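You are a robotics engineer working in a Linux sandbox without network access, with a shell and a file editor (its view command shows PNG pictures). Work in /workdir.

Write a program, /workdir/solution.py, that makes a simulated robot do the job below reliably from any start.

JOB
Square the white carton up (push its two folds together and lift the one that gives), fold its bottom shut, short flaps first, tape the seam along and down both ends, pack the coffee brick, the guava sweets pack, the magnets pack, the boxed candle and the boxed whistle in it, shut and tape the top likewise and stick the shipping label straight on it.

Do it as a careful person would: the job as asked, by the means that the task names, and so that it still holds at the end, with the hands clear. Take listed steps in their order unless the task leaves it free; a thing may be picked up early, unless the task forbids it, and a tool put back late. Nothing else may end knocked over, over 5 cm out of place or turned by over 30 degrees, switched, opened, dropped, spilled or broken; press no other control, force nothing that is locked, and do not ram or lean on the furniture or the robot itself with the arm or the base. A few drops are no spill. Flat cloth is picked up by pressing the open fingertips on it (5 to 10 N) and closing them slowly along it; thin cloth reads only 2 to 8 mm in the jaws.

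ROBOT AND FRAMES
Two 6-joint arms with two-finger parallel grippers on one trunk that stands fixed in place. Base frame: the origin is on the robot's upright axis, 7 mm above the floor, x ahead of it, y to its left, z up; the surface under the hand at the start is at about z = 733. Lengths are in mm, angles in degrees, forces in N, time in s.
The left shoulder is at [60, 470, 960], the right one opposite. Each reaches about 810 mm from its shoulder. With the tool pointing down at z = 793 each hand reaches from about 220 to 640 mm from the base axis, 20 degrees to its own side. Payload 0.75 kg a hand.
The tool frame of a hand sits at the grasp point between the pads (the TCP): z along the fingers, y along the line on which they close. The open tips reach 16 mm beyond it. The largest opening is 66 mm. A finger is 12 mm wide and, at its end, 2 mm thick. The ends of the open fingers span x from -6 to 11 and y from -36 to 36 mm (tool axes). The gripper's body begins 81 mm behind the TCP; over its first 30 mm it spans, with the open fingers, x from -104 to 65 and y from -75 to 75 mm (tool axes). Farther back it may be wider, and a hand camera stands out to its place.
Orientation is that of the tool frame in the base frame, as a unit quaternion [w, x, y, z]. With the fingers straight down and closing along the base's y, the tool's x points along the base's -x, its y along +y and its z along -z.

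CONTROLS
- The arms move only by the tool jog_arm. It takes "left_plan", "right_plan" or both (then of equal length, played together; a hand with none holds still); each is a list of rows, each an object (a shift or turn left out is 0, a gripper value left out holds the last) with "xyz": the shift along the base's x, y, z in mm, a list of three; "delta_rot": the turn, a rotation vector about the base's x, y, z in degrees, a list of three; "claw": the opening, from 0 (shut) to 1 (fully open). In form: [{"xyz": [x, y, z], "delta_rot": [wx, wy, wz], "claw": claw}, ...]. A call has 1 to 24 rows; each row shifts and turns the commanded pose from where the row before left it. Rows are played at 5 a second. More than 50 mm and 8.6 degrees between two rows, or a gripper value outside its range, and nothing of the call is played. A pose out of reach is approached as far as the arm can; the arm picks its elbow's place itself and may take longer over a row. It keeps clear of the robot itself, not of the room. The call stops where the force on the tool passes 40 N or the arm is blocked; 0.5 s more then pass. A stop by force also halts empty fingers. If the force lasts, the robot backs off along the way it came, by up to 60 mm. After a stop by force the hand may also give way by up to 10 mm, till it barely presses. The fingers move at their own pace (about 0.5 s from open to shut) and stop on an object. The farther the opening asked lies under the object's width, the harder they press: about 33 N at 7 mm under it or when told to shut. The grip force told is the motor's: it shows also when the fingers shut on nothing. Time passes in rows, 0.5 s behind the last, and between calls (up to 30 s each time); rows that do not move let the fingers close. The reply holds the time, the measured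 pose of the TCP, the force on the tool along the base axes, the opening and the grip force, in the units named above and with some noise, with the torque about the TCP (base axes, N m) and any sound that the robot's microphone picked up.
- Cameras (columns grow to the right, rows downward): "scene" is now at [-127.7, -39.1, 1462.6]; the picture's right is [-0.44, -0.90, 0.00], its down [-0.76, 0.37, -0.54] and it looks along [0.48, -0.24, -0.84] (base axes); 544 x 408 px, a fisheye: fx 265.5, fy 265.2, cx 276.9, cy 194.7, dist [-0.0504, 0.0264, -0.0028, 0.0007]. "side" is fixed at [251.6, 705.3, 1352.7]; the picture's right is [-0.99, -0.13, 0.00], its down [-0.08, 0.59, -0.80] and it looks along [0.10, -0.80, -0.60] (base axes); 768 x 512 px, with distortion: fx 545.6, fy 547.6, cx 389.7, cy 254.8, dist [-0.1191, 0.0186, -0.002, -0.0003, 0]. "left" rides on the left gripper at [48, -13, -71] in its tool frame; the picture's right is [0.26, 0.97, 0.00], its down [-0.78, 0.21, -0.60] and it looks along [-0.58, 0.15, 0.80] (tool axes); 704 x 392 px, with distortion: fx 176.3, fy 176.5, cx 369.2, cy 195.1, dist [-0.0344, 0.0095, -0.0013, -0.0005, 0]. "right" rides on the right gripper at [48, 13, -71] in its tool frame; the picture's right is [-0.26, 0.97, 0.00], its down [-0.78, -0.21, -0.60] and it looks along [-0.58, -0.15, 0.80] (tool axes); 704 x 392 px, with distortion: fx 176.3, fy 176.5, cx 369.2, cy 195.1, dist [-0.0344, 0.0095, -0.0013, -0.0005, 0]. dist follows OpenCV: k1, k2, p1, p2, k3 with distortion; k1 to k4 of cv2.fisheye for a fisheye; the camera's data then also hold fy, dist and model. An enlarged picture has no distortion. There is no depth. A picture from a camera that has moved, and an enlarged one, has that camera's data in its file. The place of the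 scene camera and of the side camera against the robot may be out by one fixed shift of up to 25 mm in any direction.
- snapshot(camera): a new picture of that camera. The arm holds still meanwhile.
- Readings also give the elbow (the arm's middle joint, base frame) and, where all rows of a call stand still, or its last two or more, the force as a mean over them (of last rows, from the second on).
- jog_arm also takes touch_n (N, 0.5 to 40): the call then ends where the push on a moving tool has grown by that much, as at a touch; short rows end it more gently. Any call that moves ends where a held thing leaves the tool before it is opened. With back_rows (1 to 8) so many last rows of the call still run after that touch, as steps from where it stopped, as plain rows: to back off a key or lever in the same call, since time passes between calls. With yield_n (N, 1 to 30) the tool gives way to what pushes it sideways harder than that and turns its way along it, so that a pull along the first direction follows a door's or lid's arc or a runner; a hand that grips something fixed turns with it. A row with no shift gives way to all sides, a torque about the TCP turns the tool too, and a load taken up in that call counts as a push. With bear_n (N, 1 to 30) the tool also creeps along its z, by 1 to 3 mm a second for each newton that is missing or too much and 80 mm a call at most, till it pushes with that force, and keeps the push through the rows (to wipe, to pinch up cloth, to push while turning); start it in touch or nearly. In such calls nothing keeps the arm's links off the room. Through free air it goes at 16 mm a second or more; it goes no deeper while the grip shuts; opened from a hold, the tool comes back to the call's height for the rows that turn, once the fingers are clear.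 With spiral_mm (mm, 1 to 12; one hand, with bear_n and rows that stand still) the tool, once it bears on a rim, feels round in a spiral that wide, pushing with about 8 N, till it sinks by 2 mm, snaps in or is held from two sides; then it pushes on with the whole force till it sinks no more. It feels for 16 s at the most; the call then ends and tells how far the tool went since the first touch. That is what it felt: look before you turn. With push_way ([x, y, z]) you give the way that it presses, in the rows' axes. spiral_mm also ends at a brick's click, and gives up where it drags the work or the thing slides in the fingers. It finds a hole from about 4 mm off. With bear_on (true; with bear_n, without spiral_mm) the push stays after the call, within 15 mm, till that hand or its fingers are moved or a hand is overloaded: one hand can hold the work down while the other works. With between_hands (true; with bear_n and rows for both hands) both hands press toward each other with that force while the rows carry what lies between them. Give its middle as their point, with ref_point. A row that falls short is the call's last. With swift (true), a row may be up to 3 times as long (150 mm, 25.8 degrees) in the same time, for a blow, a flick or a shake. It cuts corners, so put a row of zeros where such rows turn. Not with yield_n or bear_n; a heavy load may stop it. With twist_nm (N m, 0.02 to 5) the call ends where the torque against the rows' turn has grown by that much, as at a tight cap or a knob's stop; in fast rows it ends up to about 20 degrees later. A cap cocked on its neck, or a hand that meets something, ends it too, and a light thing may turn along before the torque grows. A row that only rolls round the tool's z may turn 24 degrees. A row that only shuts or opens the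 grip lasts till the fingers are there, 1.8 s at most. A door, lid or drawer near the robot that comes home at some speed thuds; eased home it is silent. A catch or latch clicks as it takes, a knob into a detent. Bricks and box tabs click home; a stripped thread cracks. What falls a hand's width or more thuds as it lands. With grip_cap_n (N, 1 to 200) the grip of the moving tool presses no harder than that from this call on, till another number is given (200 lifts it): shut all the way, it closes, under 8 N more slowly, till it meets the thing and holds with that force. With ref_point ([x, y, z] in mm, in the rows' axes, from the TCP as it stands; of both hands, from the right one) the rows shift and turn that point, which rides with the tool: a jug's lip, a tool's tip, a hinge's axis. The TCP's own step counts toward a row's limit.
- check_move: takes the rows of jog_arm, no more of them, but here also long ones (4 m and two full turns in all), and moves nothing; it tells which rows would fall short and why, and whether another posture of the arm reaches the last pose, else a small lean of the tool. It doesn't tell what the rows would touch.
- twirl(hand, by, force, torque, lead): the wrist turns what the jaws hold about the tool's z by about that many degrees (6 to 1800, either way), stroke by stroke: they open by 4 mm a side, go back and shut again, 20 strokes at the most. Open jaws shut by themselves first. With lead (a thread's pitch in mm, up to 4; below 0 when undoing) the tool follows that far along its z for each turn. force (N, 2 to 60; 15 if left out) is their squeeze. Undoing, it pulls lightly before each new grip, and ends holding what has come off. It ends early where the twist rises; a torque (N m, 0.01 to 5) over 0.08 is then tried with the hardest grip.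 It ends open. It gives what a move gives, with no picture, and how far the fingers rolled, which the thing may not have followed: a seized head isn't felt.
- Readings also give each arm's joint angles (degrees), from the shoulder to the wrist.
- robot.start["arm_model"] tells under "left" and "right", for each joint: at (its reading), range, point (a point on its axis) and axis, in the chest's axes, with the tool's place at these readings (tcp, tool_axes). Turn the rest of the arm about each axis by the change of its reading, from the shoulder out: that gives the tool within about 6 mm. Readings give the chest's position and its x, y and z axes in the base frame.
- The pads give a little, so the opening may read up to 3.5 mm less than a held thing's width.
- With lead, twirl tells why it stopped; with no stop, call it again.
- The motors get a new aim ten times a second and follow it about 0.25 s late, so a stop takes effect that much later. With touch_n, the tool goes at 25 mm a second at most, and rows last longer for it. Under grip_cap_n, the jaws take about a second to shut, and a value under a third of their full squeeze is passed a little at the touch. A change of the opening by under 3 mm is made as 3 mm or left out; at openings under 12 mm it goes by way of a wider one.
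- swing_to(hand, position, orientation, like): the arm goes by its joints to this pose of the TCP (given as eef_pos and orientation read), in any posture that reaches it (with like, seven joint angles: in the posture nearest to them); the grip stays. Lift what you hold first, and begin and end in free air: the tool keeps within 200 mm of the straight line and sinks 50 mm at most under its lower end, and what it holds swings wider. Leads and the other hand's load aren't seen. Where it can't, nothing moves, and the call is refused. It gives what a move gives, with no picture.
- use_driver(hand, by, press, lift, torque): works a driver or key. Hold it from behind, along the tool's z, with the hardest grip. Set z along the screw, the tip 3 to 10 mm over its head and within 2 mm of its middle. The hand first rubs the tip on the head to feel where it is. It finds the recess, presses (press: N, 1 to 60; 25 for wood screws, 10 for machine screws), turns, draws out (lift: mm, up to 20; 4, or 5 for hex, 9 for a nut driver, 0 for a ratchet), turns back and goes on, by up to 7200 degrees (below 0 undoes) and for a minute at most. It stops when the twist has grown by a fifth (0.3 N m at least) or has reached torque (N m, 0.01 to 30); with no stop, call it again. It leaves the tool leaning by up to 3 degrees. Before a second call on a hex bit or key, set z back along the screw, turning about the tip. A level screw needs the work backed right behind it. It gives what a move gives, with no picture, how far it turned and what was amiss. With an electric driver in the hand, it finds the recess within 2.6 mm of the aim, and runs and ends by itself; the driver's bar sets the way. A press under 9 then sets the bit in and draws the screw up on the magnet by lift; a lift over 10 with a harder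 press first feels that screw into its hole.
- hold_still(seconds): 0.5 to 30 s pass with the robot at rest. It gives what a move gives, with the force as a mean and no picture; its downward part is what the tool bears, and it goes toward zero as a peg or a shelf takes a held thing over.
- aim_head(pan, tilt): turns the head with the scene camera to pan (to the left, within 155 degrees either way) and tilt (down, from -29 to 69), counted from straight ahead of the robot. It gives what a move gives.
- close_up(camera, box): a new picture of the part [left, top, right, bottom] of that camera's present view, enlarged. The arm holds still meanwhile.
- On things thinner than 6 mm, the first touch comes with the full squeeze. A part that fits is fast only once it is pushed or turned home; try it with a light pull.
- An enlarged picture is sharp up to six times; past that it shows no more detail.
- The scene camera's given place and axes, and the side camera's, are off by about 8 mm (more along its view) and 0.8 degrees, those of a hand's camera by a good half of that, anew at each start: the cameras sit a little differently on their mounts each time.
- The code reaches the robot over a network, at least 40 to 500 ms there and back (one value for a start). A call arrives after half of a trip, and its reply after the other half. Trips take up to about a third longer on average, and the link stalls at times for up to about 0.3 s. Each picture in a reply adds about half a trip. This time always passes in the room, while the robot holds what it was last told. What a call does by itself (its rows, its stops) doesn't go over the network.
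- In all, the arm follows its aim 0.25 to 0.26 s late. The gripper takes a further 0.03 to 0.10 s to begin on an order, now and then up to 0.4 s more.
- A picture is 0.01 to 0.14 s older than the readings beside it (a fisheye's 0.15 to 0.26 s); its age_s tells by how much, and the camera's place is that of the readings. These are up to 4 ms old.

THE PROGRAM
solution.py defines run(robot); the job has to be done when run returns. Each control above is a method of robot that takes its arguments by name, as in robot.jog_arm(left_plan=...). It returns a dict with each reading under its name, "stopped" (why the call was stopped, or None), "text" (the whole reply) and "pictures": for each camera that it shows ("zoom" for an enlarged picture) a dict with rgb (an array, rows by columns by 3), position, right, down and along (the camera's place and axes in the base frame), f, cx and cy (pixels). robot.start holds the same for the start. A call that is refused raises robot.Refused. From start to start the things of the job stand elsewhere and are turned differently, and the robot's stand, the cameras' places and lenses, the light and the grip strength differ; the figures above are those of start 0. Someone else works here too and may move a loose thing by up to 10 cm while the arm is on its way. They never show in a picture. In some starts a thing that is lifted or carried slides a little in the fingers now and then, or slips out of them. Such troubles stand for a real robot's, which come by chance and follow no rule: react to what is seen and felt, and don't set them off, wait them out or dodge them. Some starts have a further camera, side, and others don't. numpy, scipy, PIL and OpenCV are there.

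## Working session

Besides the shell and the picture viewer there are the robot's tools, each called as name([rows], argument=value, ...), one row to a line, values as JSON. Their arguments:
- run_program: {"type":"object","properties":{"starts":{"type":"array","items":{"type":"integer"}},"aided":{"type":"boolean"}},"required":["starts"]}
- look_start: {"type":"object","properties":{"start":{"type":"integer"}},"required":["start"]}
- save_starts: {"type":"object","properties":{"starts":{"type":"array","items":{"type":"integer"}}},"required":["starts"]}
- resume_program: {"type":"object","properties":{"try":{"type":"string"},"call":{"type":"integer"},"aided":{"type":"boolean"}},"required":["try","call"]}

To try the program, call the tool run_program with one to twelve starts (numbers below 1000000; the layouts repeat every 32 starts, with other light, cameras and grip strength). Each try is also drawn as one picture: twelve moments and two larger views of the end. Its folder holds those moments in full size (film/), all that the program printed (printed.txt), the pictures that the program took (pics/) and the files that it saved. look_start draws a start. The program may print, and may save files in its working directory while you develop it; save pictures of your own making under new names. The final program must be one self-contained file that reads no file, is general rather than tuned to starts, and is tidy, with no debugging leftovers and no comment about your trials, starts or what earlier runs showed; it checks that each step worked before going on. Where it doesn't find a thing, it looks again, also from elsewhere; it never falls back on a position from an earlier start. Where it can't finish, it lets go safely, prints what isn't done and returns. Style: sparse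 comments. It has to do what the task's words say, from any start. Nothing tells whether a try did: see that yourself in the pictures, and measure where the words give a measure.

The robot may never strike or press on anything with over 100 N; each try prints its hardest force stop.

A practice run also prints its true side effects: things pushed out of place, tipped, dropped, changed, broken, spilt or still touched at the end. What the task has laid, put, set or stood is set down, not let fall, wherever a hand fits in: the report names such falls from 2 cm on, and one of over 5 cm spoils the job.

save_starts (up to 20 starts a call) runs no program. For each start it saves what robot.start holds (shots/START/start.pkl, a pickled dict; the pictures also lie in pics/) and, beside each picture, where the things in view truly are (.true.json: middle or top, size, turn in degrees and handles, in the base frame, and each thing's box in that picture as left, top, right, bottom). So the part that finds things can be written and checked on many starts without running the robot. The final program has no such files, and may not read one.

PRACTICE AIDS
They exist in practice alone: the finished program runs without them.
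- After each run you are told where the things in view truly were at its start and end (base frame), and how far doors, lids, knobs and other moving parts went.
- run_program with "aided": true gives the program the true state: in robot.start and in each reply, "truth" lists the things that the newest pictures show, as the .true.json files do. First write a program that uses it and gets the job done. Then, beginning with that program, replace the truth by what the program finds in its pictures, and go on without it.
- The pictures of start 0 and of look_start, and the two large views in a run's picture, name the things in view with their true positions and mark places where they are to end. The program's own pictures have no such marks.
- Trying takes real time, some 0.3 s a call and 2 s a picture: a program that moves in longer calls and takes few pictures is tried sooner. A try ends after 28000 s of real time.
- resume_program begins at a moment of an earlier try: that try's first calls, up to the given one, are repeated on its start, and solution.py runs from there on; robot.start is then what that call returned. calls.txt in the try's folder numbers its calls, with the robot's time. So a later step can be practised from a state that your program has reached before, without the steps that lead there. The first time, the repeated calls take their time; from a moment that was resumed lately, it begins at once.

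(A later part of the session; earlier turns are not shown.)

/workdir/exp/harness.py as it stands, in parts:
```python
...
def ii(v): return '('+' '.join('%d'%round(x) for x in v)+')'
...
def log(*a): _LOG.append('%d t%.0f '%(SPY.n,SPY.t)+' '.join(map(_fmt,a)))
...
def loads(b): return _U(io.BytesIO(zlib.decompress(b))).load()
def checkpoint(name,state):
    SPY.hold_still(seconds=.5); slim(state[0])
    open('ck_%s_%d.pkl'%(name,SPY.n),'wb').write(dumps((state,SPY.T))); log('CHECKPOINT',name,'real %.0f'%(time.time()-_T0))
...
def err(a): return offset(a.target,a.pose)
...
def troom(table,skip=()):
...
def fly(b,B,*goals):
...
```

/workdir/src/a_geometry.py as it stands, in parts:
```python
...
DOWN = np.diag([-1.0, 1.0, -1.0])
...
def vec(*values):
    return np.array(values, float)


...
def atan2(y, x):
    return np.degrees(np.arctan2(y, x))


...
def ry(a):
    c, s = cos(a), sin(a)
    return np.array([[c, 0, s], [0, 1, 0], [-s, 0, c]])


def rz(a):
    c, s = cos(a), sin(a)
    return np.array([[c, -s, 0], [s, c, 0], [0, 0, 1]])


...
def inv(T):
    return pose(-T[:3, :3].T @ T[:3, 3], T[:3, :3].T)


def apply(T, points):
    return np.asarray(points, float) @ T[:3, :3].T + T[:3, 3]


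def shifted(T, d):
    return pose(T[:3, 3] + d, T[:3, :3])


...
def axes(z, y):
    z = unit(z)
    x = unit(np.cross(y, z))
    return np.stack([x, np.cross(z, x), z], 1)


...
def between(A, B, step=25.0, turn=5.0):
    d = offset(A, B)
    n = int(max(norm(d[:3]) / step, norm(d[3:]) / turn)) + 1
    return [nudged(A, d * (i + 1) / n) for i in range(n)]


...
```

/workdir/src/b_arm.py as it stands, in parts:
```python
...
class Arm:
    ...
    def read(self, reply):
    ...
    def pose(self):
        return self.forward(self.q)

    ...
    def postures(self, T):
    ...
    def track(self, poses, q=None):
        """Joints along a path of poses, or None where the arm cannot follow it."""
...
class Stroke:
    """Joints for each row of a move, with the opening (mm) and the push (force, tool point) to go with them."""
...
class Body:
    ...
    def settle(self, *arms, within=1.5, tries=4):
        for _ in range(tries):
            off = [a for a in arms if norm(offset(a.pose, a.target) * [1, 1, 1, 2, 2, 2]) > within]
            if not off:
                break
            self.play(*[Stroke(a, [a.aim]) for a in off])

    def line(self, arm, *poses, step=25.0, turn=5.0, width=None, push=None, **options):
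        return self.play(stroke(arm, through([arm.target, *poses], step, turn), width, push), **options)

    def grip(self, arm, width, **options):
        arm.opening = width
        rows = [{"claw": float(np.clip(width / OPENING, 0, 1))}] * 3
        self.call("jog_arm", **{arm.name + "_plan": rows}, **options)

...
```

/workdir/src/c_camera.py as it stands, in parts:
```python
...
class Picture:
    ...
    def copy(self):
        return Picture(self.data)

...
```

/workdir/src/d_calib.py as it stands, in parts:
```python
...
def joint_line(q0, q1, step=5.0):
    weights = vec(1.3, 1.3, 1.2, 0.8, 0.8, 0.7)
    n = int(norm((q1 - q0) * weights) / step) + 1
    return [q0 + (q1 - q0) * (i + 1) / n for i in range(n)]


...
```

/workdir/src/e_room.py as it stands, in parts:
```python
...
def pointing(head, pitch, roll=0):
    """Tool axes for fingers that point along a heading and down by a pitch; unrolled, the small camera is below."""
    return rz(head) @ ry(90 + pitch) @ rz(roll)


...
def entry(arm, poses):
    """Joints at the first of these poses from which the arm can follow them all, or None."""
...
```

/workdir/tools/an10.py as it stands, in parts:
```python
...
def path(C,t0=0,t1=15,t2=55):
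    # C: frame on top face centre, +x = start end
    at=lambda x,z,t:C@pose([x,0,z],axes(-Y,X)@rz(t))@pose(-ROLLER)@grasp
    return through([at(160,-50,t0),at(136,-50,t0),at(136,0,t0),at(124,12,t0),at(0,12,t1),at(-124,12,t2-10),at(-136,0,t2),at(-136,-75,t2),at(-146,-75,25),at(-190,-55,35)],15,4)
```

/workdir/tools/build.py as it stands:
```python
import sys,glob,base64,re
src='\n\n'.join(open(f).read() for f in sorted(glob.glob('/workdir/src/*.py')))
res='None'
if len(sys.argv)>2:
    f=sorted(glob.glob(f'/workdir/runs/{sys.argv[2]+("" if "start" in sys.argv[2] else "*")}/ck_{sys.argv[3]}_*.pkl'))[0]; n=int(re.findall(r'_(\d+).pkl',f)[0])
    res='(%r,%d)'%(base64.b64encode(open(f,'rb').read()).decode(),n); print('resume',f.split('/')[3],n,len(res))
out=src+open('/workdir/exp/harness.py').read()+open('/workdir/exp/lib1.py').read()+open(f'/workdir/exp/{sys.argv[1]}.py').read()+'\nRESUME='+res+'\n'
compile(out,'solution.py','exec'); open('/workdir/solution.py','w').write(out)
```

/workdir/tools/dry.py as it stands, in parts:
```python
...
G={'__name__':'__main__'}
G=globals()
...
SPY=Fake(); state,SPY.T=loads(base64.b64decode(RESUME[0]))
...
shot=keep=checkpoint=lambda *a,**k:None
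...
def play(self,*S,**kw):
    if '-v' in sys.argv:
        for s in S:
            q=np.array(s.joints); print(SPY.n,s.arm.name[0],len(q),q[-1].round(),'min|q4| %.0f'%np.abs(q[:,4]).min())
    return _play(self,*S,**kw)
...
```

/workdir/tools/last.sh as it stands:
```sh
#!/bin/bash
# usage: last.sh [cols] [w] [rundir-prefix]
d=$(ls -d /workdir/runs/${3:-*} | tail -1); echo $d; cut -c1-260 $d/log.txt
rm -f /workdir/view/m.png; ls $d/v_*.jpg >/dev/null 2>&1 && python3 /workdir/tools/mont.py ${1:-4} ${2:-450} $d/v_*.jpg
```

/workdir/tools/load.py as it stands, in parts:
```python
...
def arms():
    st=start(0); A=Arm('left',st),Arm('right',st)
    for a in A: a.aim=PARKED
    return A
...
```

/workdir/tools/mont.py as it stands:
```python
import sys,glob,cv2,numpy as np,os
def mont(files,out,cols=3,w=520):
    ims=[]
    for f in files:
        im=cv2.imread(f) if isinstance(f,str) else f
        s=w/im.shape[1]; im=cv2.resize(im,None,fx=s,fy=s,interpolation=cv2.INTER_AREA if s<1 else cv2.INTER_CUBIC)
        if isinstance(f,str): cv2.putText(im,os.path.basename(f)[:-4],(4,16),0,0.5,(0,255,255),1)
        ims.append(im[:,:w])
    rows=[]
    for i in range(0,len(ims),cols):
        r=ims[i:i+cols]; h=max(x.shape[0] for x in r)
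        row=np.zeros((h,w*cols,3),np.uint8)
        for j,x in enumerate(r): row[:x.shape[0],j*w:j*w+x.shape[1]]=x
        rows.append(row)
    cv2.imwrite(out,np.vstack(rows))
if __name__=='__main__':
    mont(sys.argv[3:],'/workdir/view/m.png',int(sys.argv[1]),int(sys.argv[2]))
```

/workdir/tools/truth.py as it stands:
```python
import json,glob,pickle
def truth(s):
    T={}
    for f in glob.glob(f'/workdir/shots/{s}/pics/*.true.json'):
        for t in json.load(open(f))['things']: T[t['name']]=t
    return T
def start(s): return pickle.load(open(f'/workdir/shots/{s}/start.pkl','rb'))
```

View /workdir/view/m.png

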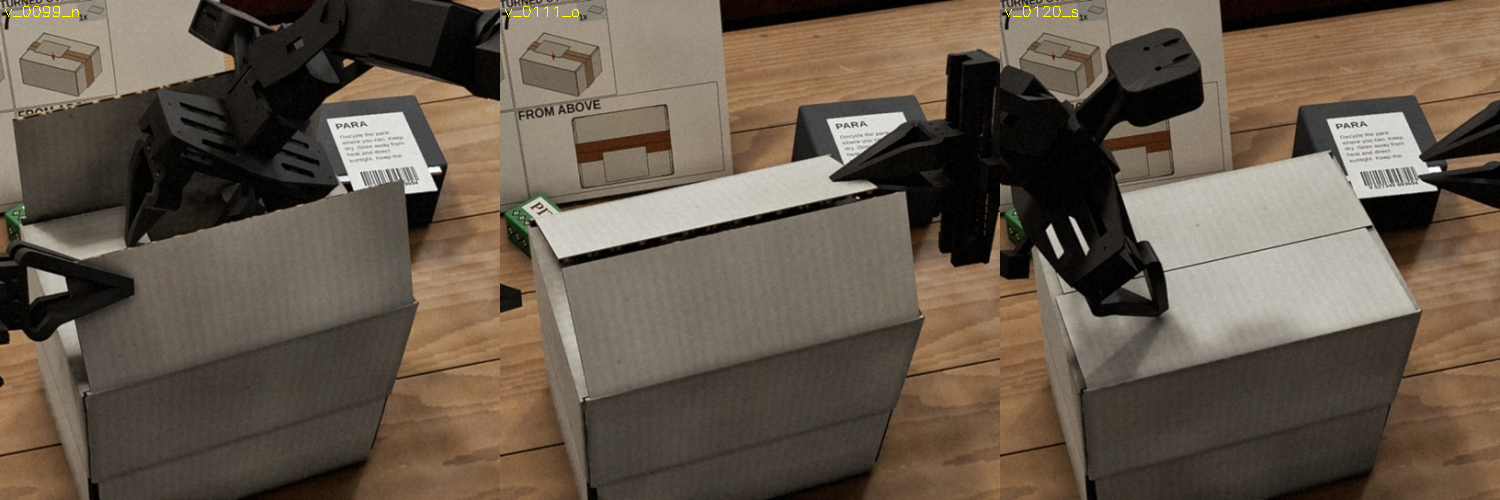

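```bash
cd /workdir; cat exp/e8.py; ls exp view; python3 - <<'E'
import json
for t in json.load(open('/workdir/shots/22/pics/000_scene.true.json')) if 0 else []: print(t)
import glob
f=glob.glob('/workdir/shots/22/**/*.true.json',recursive=True); print(f)
d=json.load(open([x for x in f if 'scene' in x][0]))
for t in (d if isinstance(d,list) else d['things']):
    if 'gun' in t['name'] or 'label' in t['name']: print(t)
E
```

```text
def main(robot,st):
    b,table=st or begin(robot)
    L,R=b.arms
    b.snapshot('scene')
    g=SPY.T['red tape gun']; G=pose([*g['centre'][:2],table],rz(g['yaw'])); log(g)
    W=pose([*SPY.T['left wall']['centre'][:2],table+24],rz(SPY.T['white carton']['yaw']+90))
    grasp=pose([-44,-17,15],ry(-5)@DOWN)@pose([-3.5,0,-6.6])
    goto(b,(R,shifted(G@grasp,90*Z)),width=50); b.line(R,G@grasp,step=15); b.settle(R)
    log(R.q); b.grip(R,0,grip_cap_n=15); R.load=(4,apply(inv(grasp),[20,-5,25]))
    b.line(R,nudged(G@grasp,vec(0,0,190,0,-25,0)),step=15); b.grip(R,0,grip_cap_n=200); b.snapshot('scene'); gun(R)
    grasp=pose([-44,-17,15],ry(-36)@DOWN)@pose([-3.5,0,-6.6])
    ROLLER=vec(141,-52,29)
    def at(x,z,lean): return W@pose([x,0,z],axes(-Y,X)@rz(-lean))@pose(-ROLLER)@grasp
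    goto(b,(R,at(20,70,-11)),(L,W@pose([-20,78,80],rx(-35)@rz(-90)@DOWN)))
    b.play(stroke(R,between(R.target,at(20,20,-11),10)),stroke(L,between(L.target,shifted(L.target,-80*Z),10)))
    b.play(stroke(L,[L.target],push=pushing(-8*Z))); b.snapshot('left'); log(err(L),L.force)
    checkpoint('above',(b,table,grasp,W))
    for lean,d in((-11,12),(-45,10),(15,12)):
        b.line(R,at(20,25,lean)); b.line(R,at(20,-d,lean),step=5,learn=False); SPY.hold_still(seconds=1); b.snapshot('scene'); gun(R,'press%d'%lean)
        b.line(R,at(-30,-d,lean),step=4,learn=False); gun(R,'drag'); shot(b,'drag%d'%lean,'left',apply(W,[-20,0,0]),70)
        b.line(R,at(-30,20,lean),step=6,learn=False); gun(R,'up'); shot(b,'up%d'%lean,'left',apply(W,[-20,0,0]),70)
exp:
e1.py
e10.py
e11.py
e12.py
e13.py
e14.py
e15.py
e16.py
e17.py
e18.py
e19.py
e2.py
e20.py
e21.py
e22.py
e23.py
e24.py
e25.py
e3.py
e4.py
e5.py
e6.py
e7.py
e8.py
e9.py
harness.py
lib0.py
lib1.py

view:
cal.pkl
m.png
reg.pkl
['/workdir/shots/22/pics/000_side.true.json', '/workdir/shots/22/pics/000_scene.true.json', '/workdir/shots/22/pics/000_right.true.json', '/workdir/shots/22/pics/000_left.true.json']
{'name': 'shipping label', 'centre': [666.0, -241.0, 811.0], 'size': [76.0, 114.0, 0.0], 'yaw': -82.0, 'tilt': 0, 'foot_top_z': [810.0, 812.0], 'box': [413, 94, 433, 120]}
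```

View /workdir/runs/060_start22/film.png

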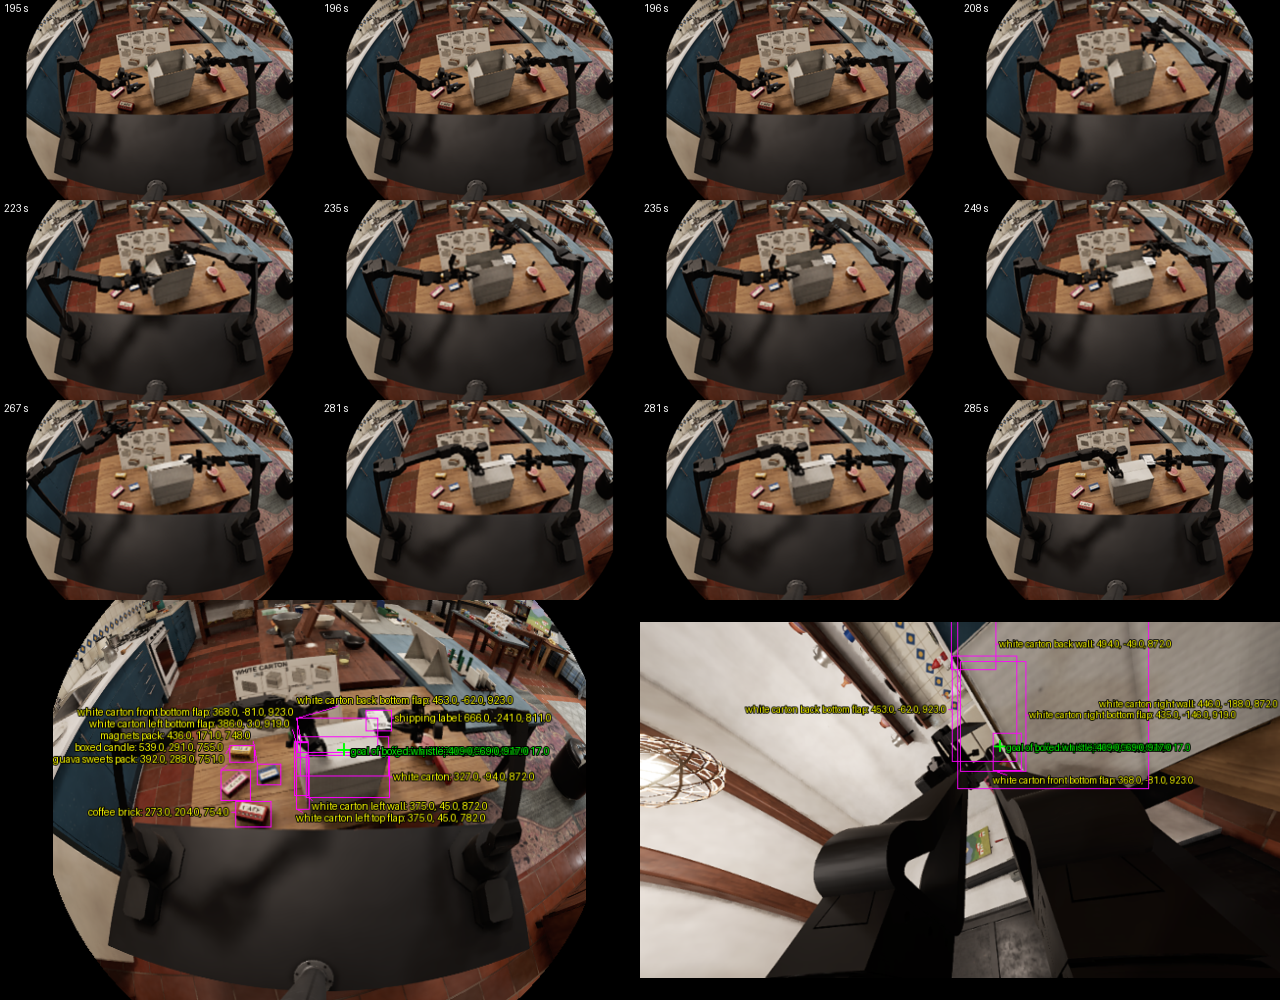

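```bash
cd /workdir && cat tools/load.py; cat src/c_camera.py; python3 - <<'E'
import sys; sys.path.insert(0,'tools')
exec(open('tools/load.py').read())
for s in range(32):
    T=truth(s); g=T.get('red tape gun'); print(s, g and (g['centre'],g['yaw'],g['size'],g.get('handles')))
E
```

```text
import glob,pickle,sys,json,time
sys.path.insert(0,'/workdir/tools')
from truth import *
from mont import mont
for _f in sorted(glob.glob('/workdir/src/*.py')): exec(compile(open(_f).read(),_f,'exec'))
np.set_printoptions(precision=2,suppress=True,linewidth=200)
exec(open('/workdir/exp/harness.py').read()); SPY=None
np.set_printoptions(precision=2,suppress=True,linewidth=200)
def kept(pat): return [loads(open(f,'rb').read()) for f in sorted(glob.glob('/workdir/runs/'+pat))]
def ortho(p,F,xr,yr,z,res=4,grid=10):
    xs=np.arange(xr[0],xr[1],1/res); ys=np.arange(yr[1],yr[0],-1/res)
    P=np.stack([*np.meshgrid(xs,ys),np.full((len(ys),len(xs)),z)],-1)
    im=p.sample(apply(F,P))[...,::-1].copy(); ov=im.copy()
    for x in range(xr[0],xr[1],grid):
        cv2.line(ov,(int((x-xr[0])*res),0),(int((x-xr[0])*res),9999),(255,255,0),1)
        if x%(2*grid)==0:
            for i in(im,ov): cv2.putText(i,str(x),(int((x-xr[0])*res),12),0,.4,(255,255,255))
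    for y in range(yr[0],yr[1],grid):
        cv2.line(ov,(0,int((yr[1]-y)*res)),(9999,int((yr[1]-y)*res)),(255,255,0),1)
        if y%(2*grid)==0:
            for i in(im,ov): cv2.putText(i,str(y),(0,int((yr[1]-y)*res)),0,.4,(255,255,255))
    return cv2.addWeighted(im,.7,ov,.3,0)
def arms():
    st=start(0); A=Arm('left',st),Arm('right',st)
    for a in A: a.aim=PARKED
    return A
def draw(sph,boxes,at=(380,0,900),k=.75,size=(520,440),views=((0,90),(0,0),(90,0)),text=''):
    out=[]
    for az,el in views:
        R=rz(az)@ry(el); right,up,dep=-R[:,1],R[:,2],R[:,0]
        im=np.full((size[1],size[0],3),255,np.uint8)
        px=lambda P:np.int32(np.c_[(P-at)@right*k+size[0]/2,-(P-at)@up*k+size[1]/2])
        for (c,r),col in zip(sph,((200,120,60),(60,60,200))):
            g=gaps(c,r,boxes).min(0)
            for p,rr,gg in zip(px(c),r,g): cv2.circle(im,tuple(map(int,p)),max(1,int(rr*k)),col if gg>-1 else (255,0,255),1 if gg>-1 else 2)
        for T,s in boxes:
            P=px(apply(T,box_corners(s)))
            for i in range(8):
                for b_ in(1,2,4):
                    if not i&b_: cv2.line(im,tuple(map(int,P[i])),tuple(map(int,P[i|b_])),(0,0,0))
        cv2.putText(im,text,(3,14),0,.5,(0,100,0)); im[-1]=0; im[:,-1]=0; out.append(im)
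    return np.hstack(out)
def replay(run,ck):
    global SPY
    class S: T={}; fresh=set(); n=0; t=0
    SPY=S(); st,SPY.T=loads(open(glob.glob(f'/workdir/runs/{ck}')[0],'rb').read()); b=st[0]
    for n,k,r,kw in pickle.load(open(glob.glob(f'/workdir/runs/{run}*/trace.pkl')[0],'rb')):
        Spy.note(SPY,r); SPY.n=n; SPY.t=r.get('time_s',0)
        if 'left_eef_pos' in r:
            for a in b.arms: a.read(r)
            yield n,k,b,kw
# ---------------------------------------------------------------- pictures


class Picture:
    def __init__(self, data):
        self.data = data
        self.rgb = np.ascontiguousarray(data["rgb"], np.uint8)
        self.focal = vec(data["f"], data.get("fy", data["f"]))
        self.centre = vec(data["cx"], data["cy"])
        self.dist = data.get("dist")
        R = np.stack([data["right"], data["down"], data["along"]], 1)
        self.pose = self.read_pose = pose(data["position"], rot(rotvec(R)))
        self.read_q = None

    def copy(self):
        return Picture(self.data)

    @property
    def eye(self):
        return self.pose[:3, 3]

    def project(self, points, T=None):
        c = apply(inv(self.pose if T is None else T), points)
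        depth = np.maximum(c[..., 2], 1e-3)
        x, y, k = c[..., 0] / depth, c[..., 1] / depth, self.dist
        r2 = x * x + y * y
        if k is not None and self.data.get("model") == "fisheye":
            r = np.sqrt(r2) + 1e-12
            t = np.arctan(r)
            scale = t * np.polyval([k[3], k[2], k[1], k[0], 1], t * t) / r
            x, y = x * scale, y * scale
        elif k is not None:
            r2 = np.minimum(r2, 9)
            scale = np.polyval([k[4], k[1], k[0], 1], r2)
            skew = 2 * (k[2] * np.clip(y, -3, 3) + k[3] * np.clip(x, -3, 3))
            x, y = x * (scale + skew) + k[3] * r2, y * (scale + skew) + k[2] * r2
        return np.stack([x, y], -1) * self.focal + self.centre

    def on_level(self, uv, z, T=None):
        """Where the rays through pixels of an enlarged picture meet a level plane."""
        T = self.pose if T is None else T
        xy = (np.asarray(uv, float) - self.centre) / self.focal
        rays = np.concatenate([xy, np.ones_like(xy[..., :1])], -1) @ T[:3, :3].T
        return T[:3, 3] + rays * ((z - T[2, 3]) / rays[..., 2:])

    def sample(self, points, image=None):
        uv = np.clip(self.project(points), -1e4, 1e4).astype(np.float32)
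        return cv2.remap(self.rgb if image is None else image, uv[..., 0], uv[..., 1], cv2.INTER_CUBIC)


class Plan:
    """A grid on a level plane, for views from straight above."""

    def __init__(self, z, low=(100, -720), high=(860, 620), cell=1.5):
        self.z, self.low, self.cell = z, vec(*low), cell
        rows, columns = np.indices(np.int32((vec(*high) - low) / cell))
        self.points = self.point(rows, columns)

    def point(self, row, column):
        return np.stack([self.low[0] + row * self.cell, self.low[1] + column * self.cell, 0.0 * row + self.z], -1)


def blur(image, sigma):
    return cv2.GaussianBlur(image, (0, 0), sigma)


def hsv(rgb):
    return np.moveaxis(cv2.cvtColor(rgb, cv2.COLOR_RGB2HSV).astype(float), -1, 0)
0 None
1 None
2 None
3 None
4 ([471.0, -307.0, 778.0], 13.0, [307.0, 125.0, 58.0], [[384.0, -344.0, 778.0]])
5 None
6 ([415.0, -503.0, 768.0], -12.0, [307.0, 125.0, 58.0], [[320.0, -500.0, 768.0]])
7 None
8 None
9 None
10 None
11 None
12 None
13 None
14 ([560.0, -524.0, 760.0], 20.0, [307.0, 125.0, 58.0], [[479.0, -573.0, 760.0]])
15 None
16 None
17 None
18 None
19 None
20 None
21 None
22 None
23 None
24 None
25 None
26 None
27 None
28 None
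29 None
30 None
31 None
```

```bash
cd /workdir && ls runs | tail -3 && cat src/d_calib.py && python3 - <<'E'
exec(open('tools/load.py').read())
st,T=loads(open(glob.glob('runs/060_start22/ck_shut_*')[0],'rb').read()); print(T.get('red tape gun'),T.get('label feeder')); print(st[1],st[2])
E
```

```text
058_start22
059_start22
060_start22
# ---------------------------------------------------------------- calibration on the table's grain

PARKED = vec(-5, -22, 104, 0, 98, 0)
SURVEY = [(30, 5, 110, 0, 60, 160), (52, 10, 115, -59, 41, 73), (18, 35, 66, 48, 100, 88), (12, 10, 120, 50, 72, -10),
          (0, 24, 80, 26, 100, -101), (61, 6, 119, -70, 61, -108)]
TIP_CORNERS = np.array([[x, y, TIP] for y in (-33.0, 33.0) for x in (8.2, -1.5)])


def grain(picture, plan):
    """The table's grain seen from above, and where it shows."""
    view = picture.sample(plan.points)
    h, s, v = hsv(blur(view, 2))
    uv = picture.project(plan.points)
    a, b = np.gradient(uv, axis=0), np.gradient(uv, axis=1)
    sharp = np.abs(a[..., 0] * b[..., 1] - a[..., 1] * b[..., 0]) > 0.15 * plan.cell**2
    wood = (h >= 7) & (h <= 21) & (s > 55) & (s < 200) & (v > 45) & sharp
    wood = cv2.erode(wood.astype(np.float32), np.ones((7, 7)))
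    light = np.log(view.astype(np.float32).sum(2) + 10)
    detail = blur(light, 0.8) - blur(light * wood, 3.5) / (blur(wood, 3.5) + 1e-4)
    return np.tanh(detail / 0.05) * wood, wood


def match_grain(picture, plan, reference, half, search, least):
    """Pairs of table points: where a patch lies by this picture, and where by the reference."""
    detail, wood = grain(picture, plan)
    cover = cv2.blur(wood, (2 * half + 1, 2 * half + 1))
    padded = np.pad(reference, search)
    pairs = []
    for i, j in itertools.product(*[range(half, n - half, 11) for n in wood.shape]):
        if cover[i, j] < 0.7:
            continue
        window = padded[i - half:i + half + 1 + 2 * search, j - half:j + half + 1 + 2 * search]
        score = cv2.matchTemplate(window, detail[i - half:i + half + 1, j - half:j + half + 1], cv2.TM_CCORR_NORMED)
        _, top, _, (c, r) = cv2.minMaxLoc(score)
        if least < top < 0.999 and 0 < min(r, c) and max(r, c) < 2 * search:
            dr, dc = peak(*score[r - 1:r + 2, c]), peak(*score[r, c - 1:c + 2])
            pairs.append([plan.point(i, j), plan.point(i + r + dr - search, j + c + dc - search)])
    return np.array(pairs).reshape(-1, 2, 3)


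def peak(before, top, after):
    return (before - after) / (2 * (before + after - 2 * top) - 1e-9)


def register(picture, plan, reference):
    """Pixels of a hand's picture with their table points in the reference, or None."""
    start, x = picture.pose, np.zeros(6)
    for half, search, least, slack, trust in ((20, 46, 0.35, 5, 3), (16, 8, 0.4, 2.5, 10), (14, 3, 0.5, 2, 100)):
        pairs = match_grain(picture, plan, reference, half, search, least)
        if len(pairs) < 20:
            return None
        model = cv2.estimateAffine2D if search > 20 else cv2.findHomography
        good = model(pairs[:, 0, :2].copy(), pairs[:, 1, :2].copy(), method=cv2.RANSAC, ransacReprojThreshold=slack)[1]
        pairs = pairs[good[:, 0] > 0]
        if len(pairs) < 12:
            return None
        pixels, points = picture.project(pairs[:, 0]), pairs[:, 1]
        x = least_squares(lambda x: np.r_[(picture.project(points, nudged(start, x)) - pixels).ravel(),
                                          x * [1, 1, 1, 3, 3, 3] / trust], x, loss="soft_l1").x
        picture.pose = nudged(start, x)
    return (pixels, points) if len(pairs) >= 45 else None


def find_tips(pictures, tool_in_camera):
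    """The corners of the open fingertips, which stay dark in all of a hand's pictures."""
    light = np.max([p.rgb.max(2) for p in pictures], 0)
    light = cv2.resize(light, None, fx=4, fy=4, interpolation=cv2.INTER_CUBIC)
    nominal = pictures[0].project(TIP_CORNERS, inv(tool_in_camera))
    u, v = np.int32(4 * nominal.mean(0))
    near = light[max(v - 150, 0):v + 150, max(u - 400, 0):u + 400]
    _, labels, stats, _ = cv2.connectedComponentsWithStats(np.uint8(light < np.percentile(near, [5, 60]) @ [0.6, 0.4]))
    rows, columns = np.nonzero((labels > 0) & (stats[labels, cv2.CC_STAT_AREA] > 30000))
    dark = (np.c_[columns, rows] - 1.5) / 4
    corners = []
    for corner, guess in zip(TIP_CORNERS, nominal):
        sx, sy = np.sign(corner[:2])
        edges = [-sx * X, vec(0.35 * sx, 0.4 * sy * (sx > 0), -1)]
        ends = pictures[0].project(corner + np.array(edges), inv(tool_in_camera))
        outward = -unit(unit(ends[0] - guess) + unit(ends[1] - guess))
        close = dark[norm(dark - guess, axis=1) < 35]
        if len(close) < 100:
            return None
        corners.append(close[np.argsort(close @ outward)[-4:]].mean(0) + 0.5 * outward)
    return np.array(corners)


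def solve_calibration(body, scene, plan, sightings, tips):
    """Fits the head camera's place, the table's height and each arm's joint and camera errors."""
    spread = np.r_[[20] * 3, [1] * 3, 30, np.tile([1, 0.7, 0.7, 2, 1.5, 2, 4, 4, 4, 0.35, 0.35, 0.35], 2)]
    sightings = [(arm, picture, pixels[::len(pixels) // 45], scene.project(points[::len(pixels) // 45]))
                 for arm, picture, pixels, points in sightings]

    def misses(x):
        own = {arm: x[7 + 12 * k:19 + 12 * k] for k, arm in enumerate(body.arms)}
        mount = {arm: nudged(body.on_tool[arm.name], own[arm][6:]) for arm in body.arms}
        out = []
        for arm, picture, pixels, in_scene in sightings:
            points = scene.on_level(in_scene, plan.z + x[6], nudged(scene.read_pose, x[:6]))
            camera = arm.forward(picture.read_q + own[arm][:6]) @ mount[arm]
            out.append(0.5 * (picture.project(points, camera) - pixels).ravel())
        for arm, corners in tips.items():
            if corners is not None:
                out.append(2 * (body.views[arm.name].project(TIP_CORNERS, mount[arm]) - corners).ravel())
        return out

    x = np.zeros(31)
    for loss in ("soft_l1", "cauchy"):
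        x = least_squares(lambda x: np.concatenate(misses(x) + [x / spread]), x, loss=loss, f_scale=2, x_scale=spread).x
    body.head_error = x[:6]
    for k, arm in enumerate(body.arms):
        arm.aim = arm.aim - arm.error + x[7 + 12 * k:13 + 12 * k]
        arm.error, arm.mount = x[7 + 12 * k:13 + 12 * k], x[13 + 12 * k:19 + 12 * k]
    return plan.z + x[6], [2 * m.std() for m in misses(x)]


def joint_line(q0, q1, step=5.0):
    weights = vec(1.3, 1.3, 1.2, 0.8, 0.8, 0.7)
    n = int(norm((q1 - q0) * weights) / step) + 1
    return [q0 + (q1 - q0) * (i + 1) / n for i in range(n)]


def calibrate(body):
    """Returns the table's height and the head's enlarged views of the table."""
    body.play(*[stroke(a, between(a.target, pose([*a.target[:2, 3], 1070], DOWN)), OPENING) for a in body.arms])
    body.play(*[Stroke(a, joint_line(a.aim, PARKED)) for a in body.arms])
    body.call("aim_head", pan=0, tilt=55)
    body.call("hold_still", seconds=0.6)
    body.snapshot("scene")
    plan = Plan(741.0)
    scenes = [body.close_up("scene", box_corners([560, 400, 0]) + [480, y, plan.z]) for y in (330, -50, -430)]
    details, woods = zip(*[grain(p, plan) for p in scenes])
    reference = sum(details) / np.maximum(sum(woods), 1)
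    pictures, sightings = {a: [] for a in body.arms}, []
    for q in SURVEY:
        body.play(*[Stroke(a, joint_line(a.aim, vec(*q)) + [vec(*q)] * 2) for a in body.arms])
        for arm in body.arms:
            picture = body.snapshot(arm.name)
            pictures[arm].append(picture)
            found = register(picture, plan, reference)
            if found:
                sightings.append((arm, picture, *found))
    body.play(*[Stroke(a, joint_line(a.aim, PARKED)) for a in body.arms])
    if min(sum(s[0] is a for s in sightings) for a in body.arms) < 3:
        raise Failed("the hands' cameras could not be matched to the table")
    tips = {a: find_tips(pictures[a], inv(body.on_tool[a.name])) for a in body.arms}
    table, misses = solve_calibration(body, scenes[1], plan, sightings, tips)
    log("calib", table, [len(s[2]) for s in sightings], np.array(misses), body.head_error, body.left.error, body.right.error)
    return table, [body.placed("scene", p) for p in scenes]
{'name': 'red tape gun', 'centre': [534.0, -444.0, 765.0], 'size': [307.0, 125.0, 58.0], 'yaw': 9.0, 'tilt': 0, 'foot_top_z': [736.0, 794.0], 'handles': [[444.0, -476.0, 765.0]]} {'name': 'label feeder', 'centre': [692.0, -237.0, 773.0], 'size': [120.0, 118.0, 75.0], 'yaw': -82.0, 'tilt': 0, 'foot_top_z': [736.0, 811.0]}
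737.1259191445417 [[ -0.35  -0.94   0.   410.45]
 [  0.94  -0.35   0.   -73.46]
 [  0.     0.     1.   918.79]
 [  0.     0.     0.     1.  ]]
```

```bash
cd /workdir && cat >> exp/lib1.py <<'E'
ROLLER=vec(141,-52,29)
GUN=np.array([(x,-17,29,20) for x in range(-140,-20,22)]+[(36,8,29,60),(141,-52,15,16),(141,-52,43,16),(110,-40,29,32)])
def ggrasp(beta): return pose([-44,-17,15],ry(-beta)@DOWN@rz(180))@pose([-3.5,0,-6.6])
def gbeta(b,tag='',cam='right'):
    R=b.right; shot(b,'g'+tag,cam); g=SPY.T['red tape gun']; c=apply(inv(R.pose),g['centre']); h=apply(inv(R.pose),g.get('handles',[g['centre']])[0])
    beta=atan2(c[2]-h[2],c[0]-h[0]); log(tag,'gun' if 'red tape gun' in SPY.fresh else 'gun?',ii(c),ii(h),'beta %.1f'%beta,'want',ii(apply(inv(ggrasp(beta)),[0,0,29])),ii(apply(inv(ggrasp(beta)),[-93,-17,29])),'w',R.width,'e',ii(err(R)),'F',ii(R.force)); return beta
E
cat > exp/e26.py <<'E'
def main(robot,st):
    b,table,K=st; L,R=b.arms
    g=SPY.T['red tape gun']; G=pose([*g['centre'][:2],table],rz(g['yaw']))
    P=lambda yaw:[shifted(T,z*Z) for T in [G@ggrasp(0)@pose(R=rz(yaw))] for z in(90,0,200)]
    yaw=next(y for y in(0,3,-3,6,-6,9,-9,12,-12) if entry(R,P(y)) is not None); P=P(yaw); log(yaw)
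    fly(b,troom(table),(R,P,50)); b.line(R,P[1],step=15); b.settle(R); gbeta(b,'down')
    b.grip(R,0); R.load=(4,apply(inv(ggrasp(20)),[20,-5,25]))
    b.line(R,P[2],step=10); gbeta(b,'up'); shot(b,'up','side',R.pose[:3,3],500); log(R.q)
    q=R.aim.copy(); q[5]=0; b.play(Stroke(R,joint_line(R.aim,q))); gbeta(b,'turned')
    b.line(R,pose([520,-400,1130],pointing(10,30))); gbeta(b,'30')
    b.line(R,pose([520,-400,1150],pointing(10,0))) if R.track(between(R.target,pose([520,-400,1150],pointing(10,0)))) else 0
    gbeta(b,'0'); shot(b,'up','side',R.pose[:3,3],500); log(R.q)
    checkpoint('gun',(b,table,K))
E
python3 tools/build.py e26 060_start22 shut && python3 tools/dry.py -v | tail -16
python3 - <<'E'
exec(open('tools/load.py').read()); exec(open('exp/lib1.py').read())
L,R=arms()
for h in (110,130):
  for top in (925,840):
    K=pose([410,-73,top],rz(h))
    for beta in (0,20,45):
        print(h,top,beta)
        for x,z,t in((-136,-50,0),(-124,12,0),(0,12,0),(124,12,0),(136,-50,45),(136,-50,70)):
            T=K@pose([x,0,z],ry(t)@axes(Y,-X))@pose(-ROLLER)@ggrasp(beta)
            print('   ',x,z,t,ii(T[:3,3]),[ii(q) for q in R.postures(T)])
E
```

```text
resume 060_start22 121 27568
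0 r 15 [  3.  32.  95. -48. -17.  72.] min|q4| 17
3 r 10 [  0.  24.  98.   0.  57. 165.] min|q4| 18
4 r 6 [  0.  35. 101.  -0.  44. 165.] min|q4| 44
6 r 20 [  0.  16.  88.   0.  76. 165.] min|q4| 46
7 r 24 [ 0. 16. 88.  0. 76.  0.] min|q4| 76
9 r 13 [  8. -12. 109.   5.  23.  -5.] min|q4| 23
dry ok
 10
 calls
110 925 0
    -136 -50 0 (475 -231 1064) ['(37 0 131 -155 44 162)', '(37 0 131 25 -44 -18)']
    -124 12 0 (471 -220 1126) ['(39 -7 125 -143 33 148)', '(39 -7 125 37 -33 -32)']
    0 12 0 (429 -103 1126) ['(59 4 112 -118 45 128)', '(59 4 112 62 -45 -52)']
    124 12 0 (387 13 1126) ['(71 19 90 -105 54 114)', '(71 19 90 75 -54 -66)']
    136 -50 45 (333 159 1033) ['(81 52 50 -97 62 59)', '(81 52 50 83 -62 -121)']
    136 -50 70 (314 213 972) []
110 925 20
    -136 -50 0 (477 -231 1066) ['(36 -6 122 -108 16 115)', '(36 -6 122 72 -16 -65)']
    -124 12 0 (473 -219 1128) ['(38 -9 113 -67 19 72)', '(38 -9 113 113 -19 -108)']
    0 12 0 (430 -103 1128) ['(57 1 101 -73 37 83)', '(57 1 101 107 -37 -97)']
    124 12 0 (388 14 1128) ['(70 18 78 -69 51 81)', '(70 18 78 111 -51 -99)']
    136 -50 45 (334 161 1034) []
    136 -50 70 (315 215 973) []
110 925 45
    -136 -50 0 (480 -230 1067) ['(34 -2 102 -16 37 23)', '(34 -2 102 164 -37 -157)']
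    -124 12 0 (475 -218 1129) ['(36 -2 91 -15 49 21)', '(36 -2 91 165 -49 -159)']
    0 12 0 (433 -102 1129) ['(53 8 78 -27 57 40)', '(53 8 78 153 -57 -140)']
    124 12 0 (391 15 1129) ['(66 26 50 -32 71 47)', '(66 26 50 148 -71 -133)']
    136 -50 45 (337 163 1036) []
    136 -50 70 (317 217 974) []
110 840 0
    -136 -50 0 (475 -231 978) ['(37 14 135 -161 61 170)', '(37 14 135 19 -61 -10)']
    -124 12 0 (471 -220 1040) ['(39 4 132 -154 49 162)', '(39 4 132 26 -49 -18)']
    0 12 0 (429 -103 1040) ['(59 13 119 -130 54 145)', '(59 13 119 50 -54 -35)']
    124 12 0 (387 13 1040) ['(71 26 97 -113 58 130)', '(71 26 97 67 -58 -50)']
    136 -50 45 (333 159 948) ['(81 60 52 -102 64 70)', '(81 60 52 78 -64 -110)']
    136 -50 70 (314 213 887) []
110 840 20
    -136 -50 0 (477 -231 981) ['(36 4 130 -145 27 154)', '(36 4 130 35 -27 -26)']
    -124 12 0 (473 -219 1043) ['(38 -3 124 -118 20 126)', '(38 -3 124 62 -20 -54)']
    0 12 0 (430 -103 1043) ['(57 7 111 -95 35 110)', '(57 7 111 85 -35 -70)']
    124 12 0 (388 14 1043) ['(70 22 89 -82 47 100)', '(70 22 89 98 -47 -80)']
    136 -50 45 (334 161 949) []
    136 -50 70 (315 215 888) []
110 840 45
    -136 -50 0 (480 -230 982) ['(34 3 113 -27 22 35)', '(34 3 113 153 -22 -145)']
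    -124 12 0 (475 -218 1044) ['(36 0 105 -20 33 29)', '(36 0 105 160 -33 -151)']
    0 12 0 (433 -102 1044) ['(53 9 93 -34 44 51)', '(53 9 93 146 -44 -129)']
    124 12 0 (391 15 1044) ['(66 25 69 -37 57 58)', '(66 25 69 143 -57 -122)']
    136 -50 45 (337 163 951) []
    136 -50 70 (317 217 889) []
130 925 0
    -136 -50 0 (526 -199 1064) ['(24 9 119 156 40 -161)', '(24 9 119 -24 -40 19)']
    -124 12 0 (518 -190 1126) ['(26 2 114 151 29 -154)', '(26 2 114 -29 -29 26)']
    0 12 0 (438 -95 1126) ['(48 1 115 -163 27 165)', '(48 1 115 17 -27 -15)']
    124 12 0 (358 0 1126) ['(67 7 107 -129 36 135)', '(67 7 107 51 -36 -45)']
    136 -50 45 (258 119 1033) ['(84 31 90 -118 52 85)', '(84 31 90 62 -52 -95)']
    136 -50 70 (222 162 972) ['(89 44 79 -115 56 60)', '(89 44 79 65 -56 -120)']
130 925 20
    -136 -50 0 (527 -198 1066) ['(25 4 109 102 14 -108)', '(25 4 109 -78 -14 72)']
    -124 12 0 (519 -189 1128) ['(27 0 102 57 15 -60)', '(27 0 102 -123 -15 120)']
    0 12 0 (439 -94 1128) ['(47 -1 103 -42 10 44)', '(47 -1 103 138 -10 -136)']
    124 12 0 (360 1 1128) ['(66 6 95 -67 27 74)', '(66 6 95 113 -27 -106)']
    136 -50 45 (259 121 1034) ['(87 35 72 -84 59 55)', '(87 35 72 96 -59 -125)']
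    136 -50 70 (222 165 973) ['(92 54 53 -89 70 35)', '(92 54 53 91 -70 -145)']
130 925 45
    -136 -50 0 (529 -196 1067) ['(27 9 88 15 39 -21)', '(27 9 88 -165 -39 159)']
    -124 12 0 (521 -187 1129) ['(29 8 77 11 50 -15)', '(29 8 77 -169 -50 165)']
    0 12 0 (442 -92 1129) ['(46 7 79 -6 49 8)']
    124 12 0 (362 3 1129) ['(63 14 70 -20 55 28)', '(63 14 70 160 -55 -152)']
    136 -50 45 (260 124 1036) []
    136 -50 70 (223 168 974) []
130 840 0
    -136 -50 0 (526 -199 978) ['(24 21 122 161 55 -169)', '(24 21 122 -19 -55 11)']
    -124 12 0 (518 -190 1040) ['(26 12 121 160 44 -166)', '(26 12 121 -20 -44 14)']
    0 12 0 (438 -95 1040) ['(48 11 122 11 -43 -8)']
    124 12 0 (358 0 1040) ['(67 16 114 -141 47 151)', '(67 16 114 39 -47 -29)']
    136 -50 45 (258 119 948) ['(84 41 92 -124 58 97)', '(84 41 92 56 -58 -83)']
    136 -50 70 (222 162 887) ['(89 55 77 -120 60 69)', '(89 55 77 60 -60 -111)']
130 840 20
    -136 -50 0 (527 -198 981) ['(25 13 117 142 23 -150)', '(25 13 117 -38 -23 30)']
    -124 12 0 (519 -189 1043) ['(27 6 112 122 14 -127)', '(27 6 112 -58 -14 53)']
    0 12 0 (439 -94 1043) ['(47 5 114 -140 11 143)', '(47 5 114 40 -11 -37)']
    124 12 0 (360 1 1043) ['(66 11 106 -99 25 110)', '(66 11 106 81 -25 -70)']
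    136 -50 45 (259 121 949) ['(87 42 77 -91 59 69)', '(87 42 77 89 -59 -111)']
    136 -50 70 (222 165 888) ['(92 63 53 -92 70 44)', '(92 63 53 88 -70 -136)']
130 840 45
    -136 -50 0 (529 -196 982) ['(27 13 99 22 25 -30)', '(27 13 99 -158 -25 150)']
    -124 12 0 (521 -187 1044) ['(29 9 92 14 35 -20)', '(29 9 92 -166 -35 160)']
    0 12 0 (442 -92 1044) ['(46 8 94 -8 33 11)']
    124 12 0 (362 3 1044) ['(63 14 85 -25 41 37)', '(63 14 85 155 -41 -143)']
    136 -50 45 (260 124 951) ['(87 56 40 -60 81 36)', '(87 56 40 120 -81 -144)']
    136 -50 70 (223 168 889) []
```

resume_program(try="060_start22", call=121, aided=true)

```text
start 22: the program ran to its end; ended at 328 s after 22 calls; force stops 0; side effects: order carton back bottom is still touched; order carton front bottom is still touched; order gun is still touched; picture: runs/061_start22/film.png
truly, at the start (base frame, mm): white carton middle [428.0, -30.0, 738.0], turned -93.0 degrees; coffee brick middle [273.0, 204.0, 754.0], turned -102.0 degrees; white carton inside top [383.0, -27.0, 824.0], turned -93.0 degrees; guava sweets pack middle [392.0, 288.0, 751.0], turned 140.0 degrees; magnets pack middle [436.0, 171.0, 748.0], turned 114.0 degrees; boxed candle middle [539.0, 291.0, 755.0], turned -97.0 degrees; boxed whistle middle [613.0, 75.0, 753.0], turned -148.0 degrees; shipping label middle [666.0, -241.0, 811.0], turned -82.0 degrees; white carton back wall middle [420.0, -199.0, 747.0], turned to 178.0 degrees (shut 90.0, open 0.0); white carton back bottom flap middle [326.0, -195.0, 747.0], turned to 0.0 degrees (shut 90.0, open 0.0); white carton back top flap middle [514.0, -204.0, 747.0], turned to 0.0 degrees (shut 90.0, open 0.0); white carton front bottom flap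 middle [334.0, -25.0, 738.0], turned to 0.0 degrees (shut 90.0, open 0.0); white carton left wall middle [430.0, 6.0, 744.0], turned to 2.0 degrees (shut 90.0, open 0.0); white carton left bottom flap middle [340.0, 10.0, 744.0], turned to 0.0 degrees (shut 90.0, open 0.0); white carton front top flap middle [522.0, -34.0, 738.0], turned to 0.0 degrees (shut 90.0, open 0.0); white carton left top flap middle [519.0, 1.0, 744.0], turned to 0.0 degrees (shut 90.0, open 0.0)
truly, at the end (base frame, mm): white carton middle [327.0, -94.0, 872.0], turned -73.0 degrees; coffee brick middle [273.0, 204.0, 754.0], turned -102.0 degrees; white carton inside top [410.0, -68.0, 917.0], turned -73.0 degrees; guava sweets pack middle [392.0, 288.0, 751.0], turned 140.0 degrees; magnets pack middle [436.0, 171.0, 748.0], turned 114.0 degrees; boxed candle middle [539.0, 291.0, 755.0], turned -97.0 degrees; boxed whistle middle [623.0, 80.0, 753.0], turned -139.0 degrees; shipping label middle [666.0, -241.0, 811.0], turned -82.0 degrees; white carton left bottom flap middle [386.0, 3.0, 919.0], turned to 90.0 degrees (shut 90.0, open 0.0); white carton front bottom flap middle [368.0, -81.0, 923.0], turned to 90.3 degrees (shut 90.0, open 0.0); white carton back bottom flap middle [454.0, -62.0, 923.0], turned to 90.3 degrees (shut 90.0, open 0.0); red tape gun middle [528.0, -423.0, 1065.0], turned 9.0 degrees; white carton left wall middle [375.0, 45.0, 872.0], turned to 87.7 degrees (shut 90.0, open 0.0); white carton back wall middle [495.0, -49.0, 872.0], turned to 92.3 degrees (shut 90.0, open 0.0); white carton right bottom flap middle [435.0, -146.0, 919.0], turned to 90.0 degrees (shut 90.0, open 0.0); white carton left top flap middle [375.0, 45.0, 782.0], turned to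 0.1 degrees (shut 90.0, open 0.0)
truly, parts that move: white carton back wall turns from 90 (shut) to 0 (open) degrees: 178 at the start, 92 to 178 on the way, 92.3 at the end; white carton back bottom flap turns from 90 (shut) to 0 (open) degrees: 0 at the start, -1.5 to 90.3 on the way, 90.3 at the end; white carton back top flap turns from 90 (shut) to 0 (open) degrees: 0 at the start, -0.2 to 1.7 on the way, -0.2 at the end; white carton front bottom flap turns from 90 (shut) to 0 (open) degrees: 0 at the start, -2.5 to 90.3 on the way, 90.3 at the end; white carton left wall turns from 90 (shut) to 0 (open) degrees: 2 at the start, 2 to 88 on the way, 87.7 at the end; white carton left bottom flap turns from 90 (shut) to 0 (open) degrees: 0 at the start, 0 to 91.2 on the way, 90 at the end; white carton front top flap turns from 90 (shut) to 0 (open) degrees: 0 at the start, -2.8 to 1 on the way, -2.8 at the end; white carton left top flap turns from 90 (shut) to 0 (open) degrees: 0 at the start, 0 to 0.1 on the way, 0.1 at the end
```

```bash
cd /workdir && tools/last.sh 3 500
```

```text
/workdir/runs/061_start22
121 t285 -6
131 t306 down gun (50 -13 -7) (-45 -5 -7) beta -0.3 want (47 -17 -8) (-46 0 -7) w 49.70 e (-1 -1 -1 0 0 0) F (-6 0 1)
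134 t313 up gun (44 -10 39) (-20 7 -30) beta 47.7 want (43 -17 30) (-19 0 -39) w 21.60 e (4 1 1 0 -1 0) F (-1 -1 -8)
135 t313 [  0.3  16.   88.    0.1  75.2 165.1]
138 t321 turned gun (60 -25 39) (-4 -9 -29) beta 47.0 want (44 -17 29) (-20 0 -39) w 21.60 e (1 -1 4 0 0 0) F (-3 0 -5)
140 t325 30 gun (58 -26 32) (-7 -8 -36) beta 46.7 want (44 -17 29) (-20 0 -39) w 21.60 e (4 3 1 0 0 1) F (7 1 -2)
141 t325 0 gun (58 -26 32) (-7 -8 -36) beta 46.7 want (44 -17 29) (-20 0 -39) w 21.60 e (4 3 1 0 0 1) F (7 1 -2)
142 t325 [  8.1 -11.5 108.2   5.3  23.3  -6.3]
143 t327 CHECKPOINT gun real 56
143 t327 END real 56
```

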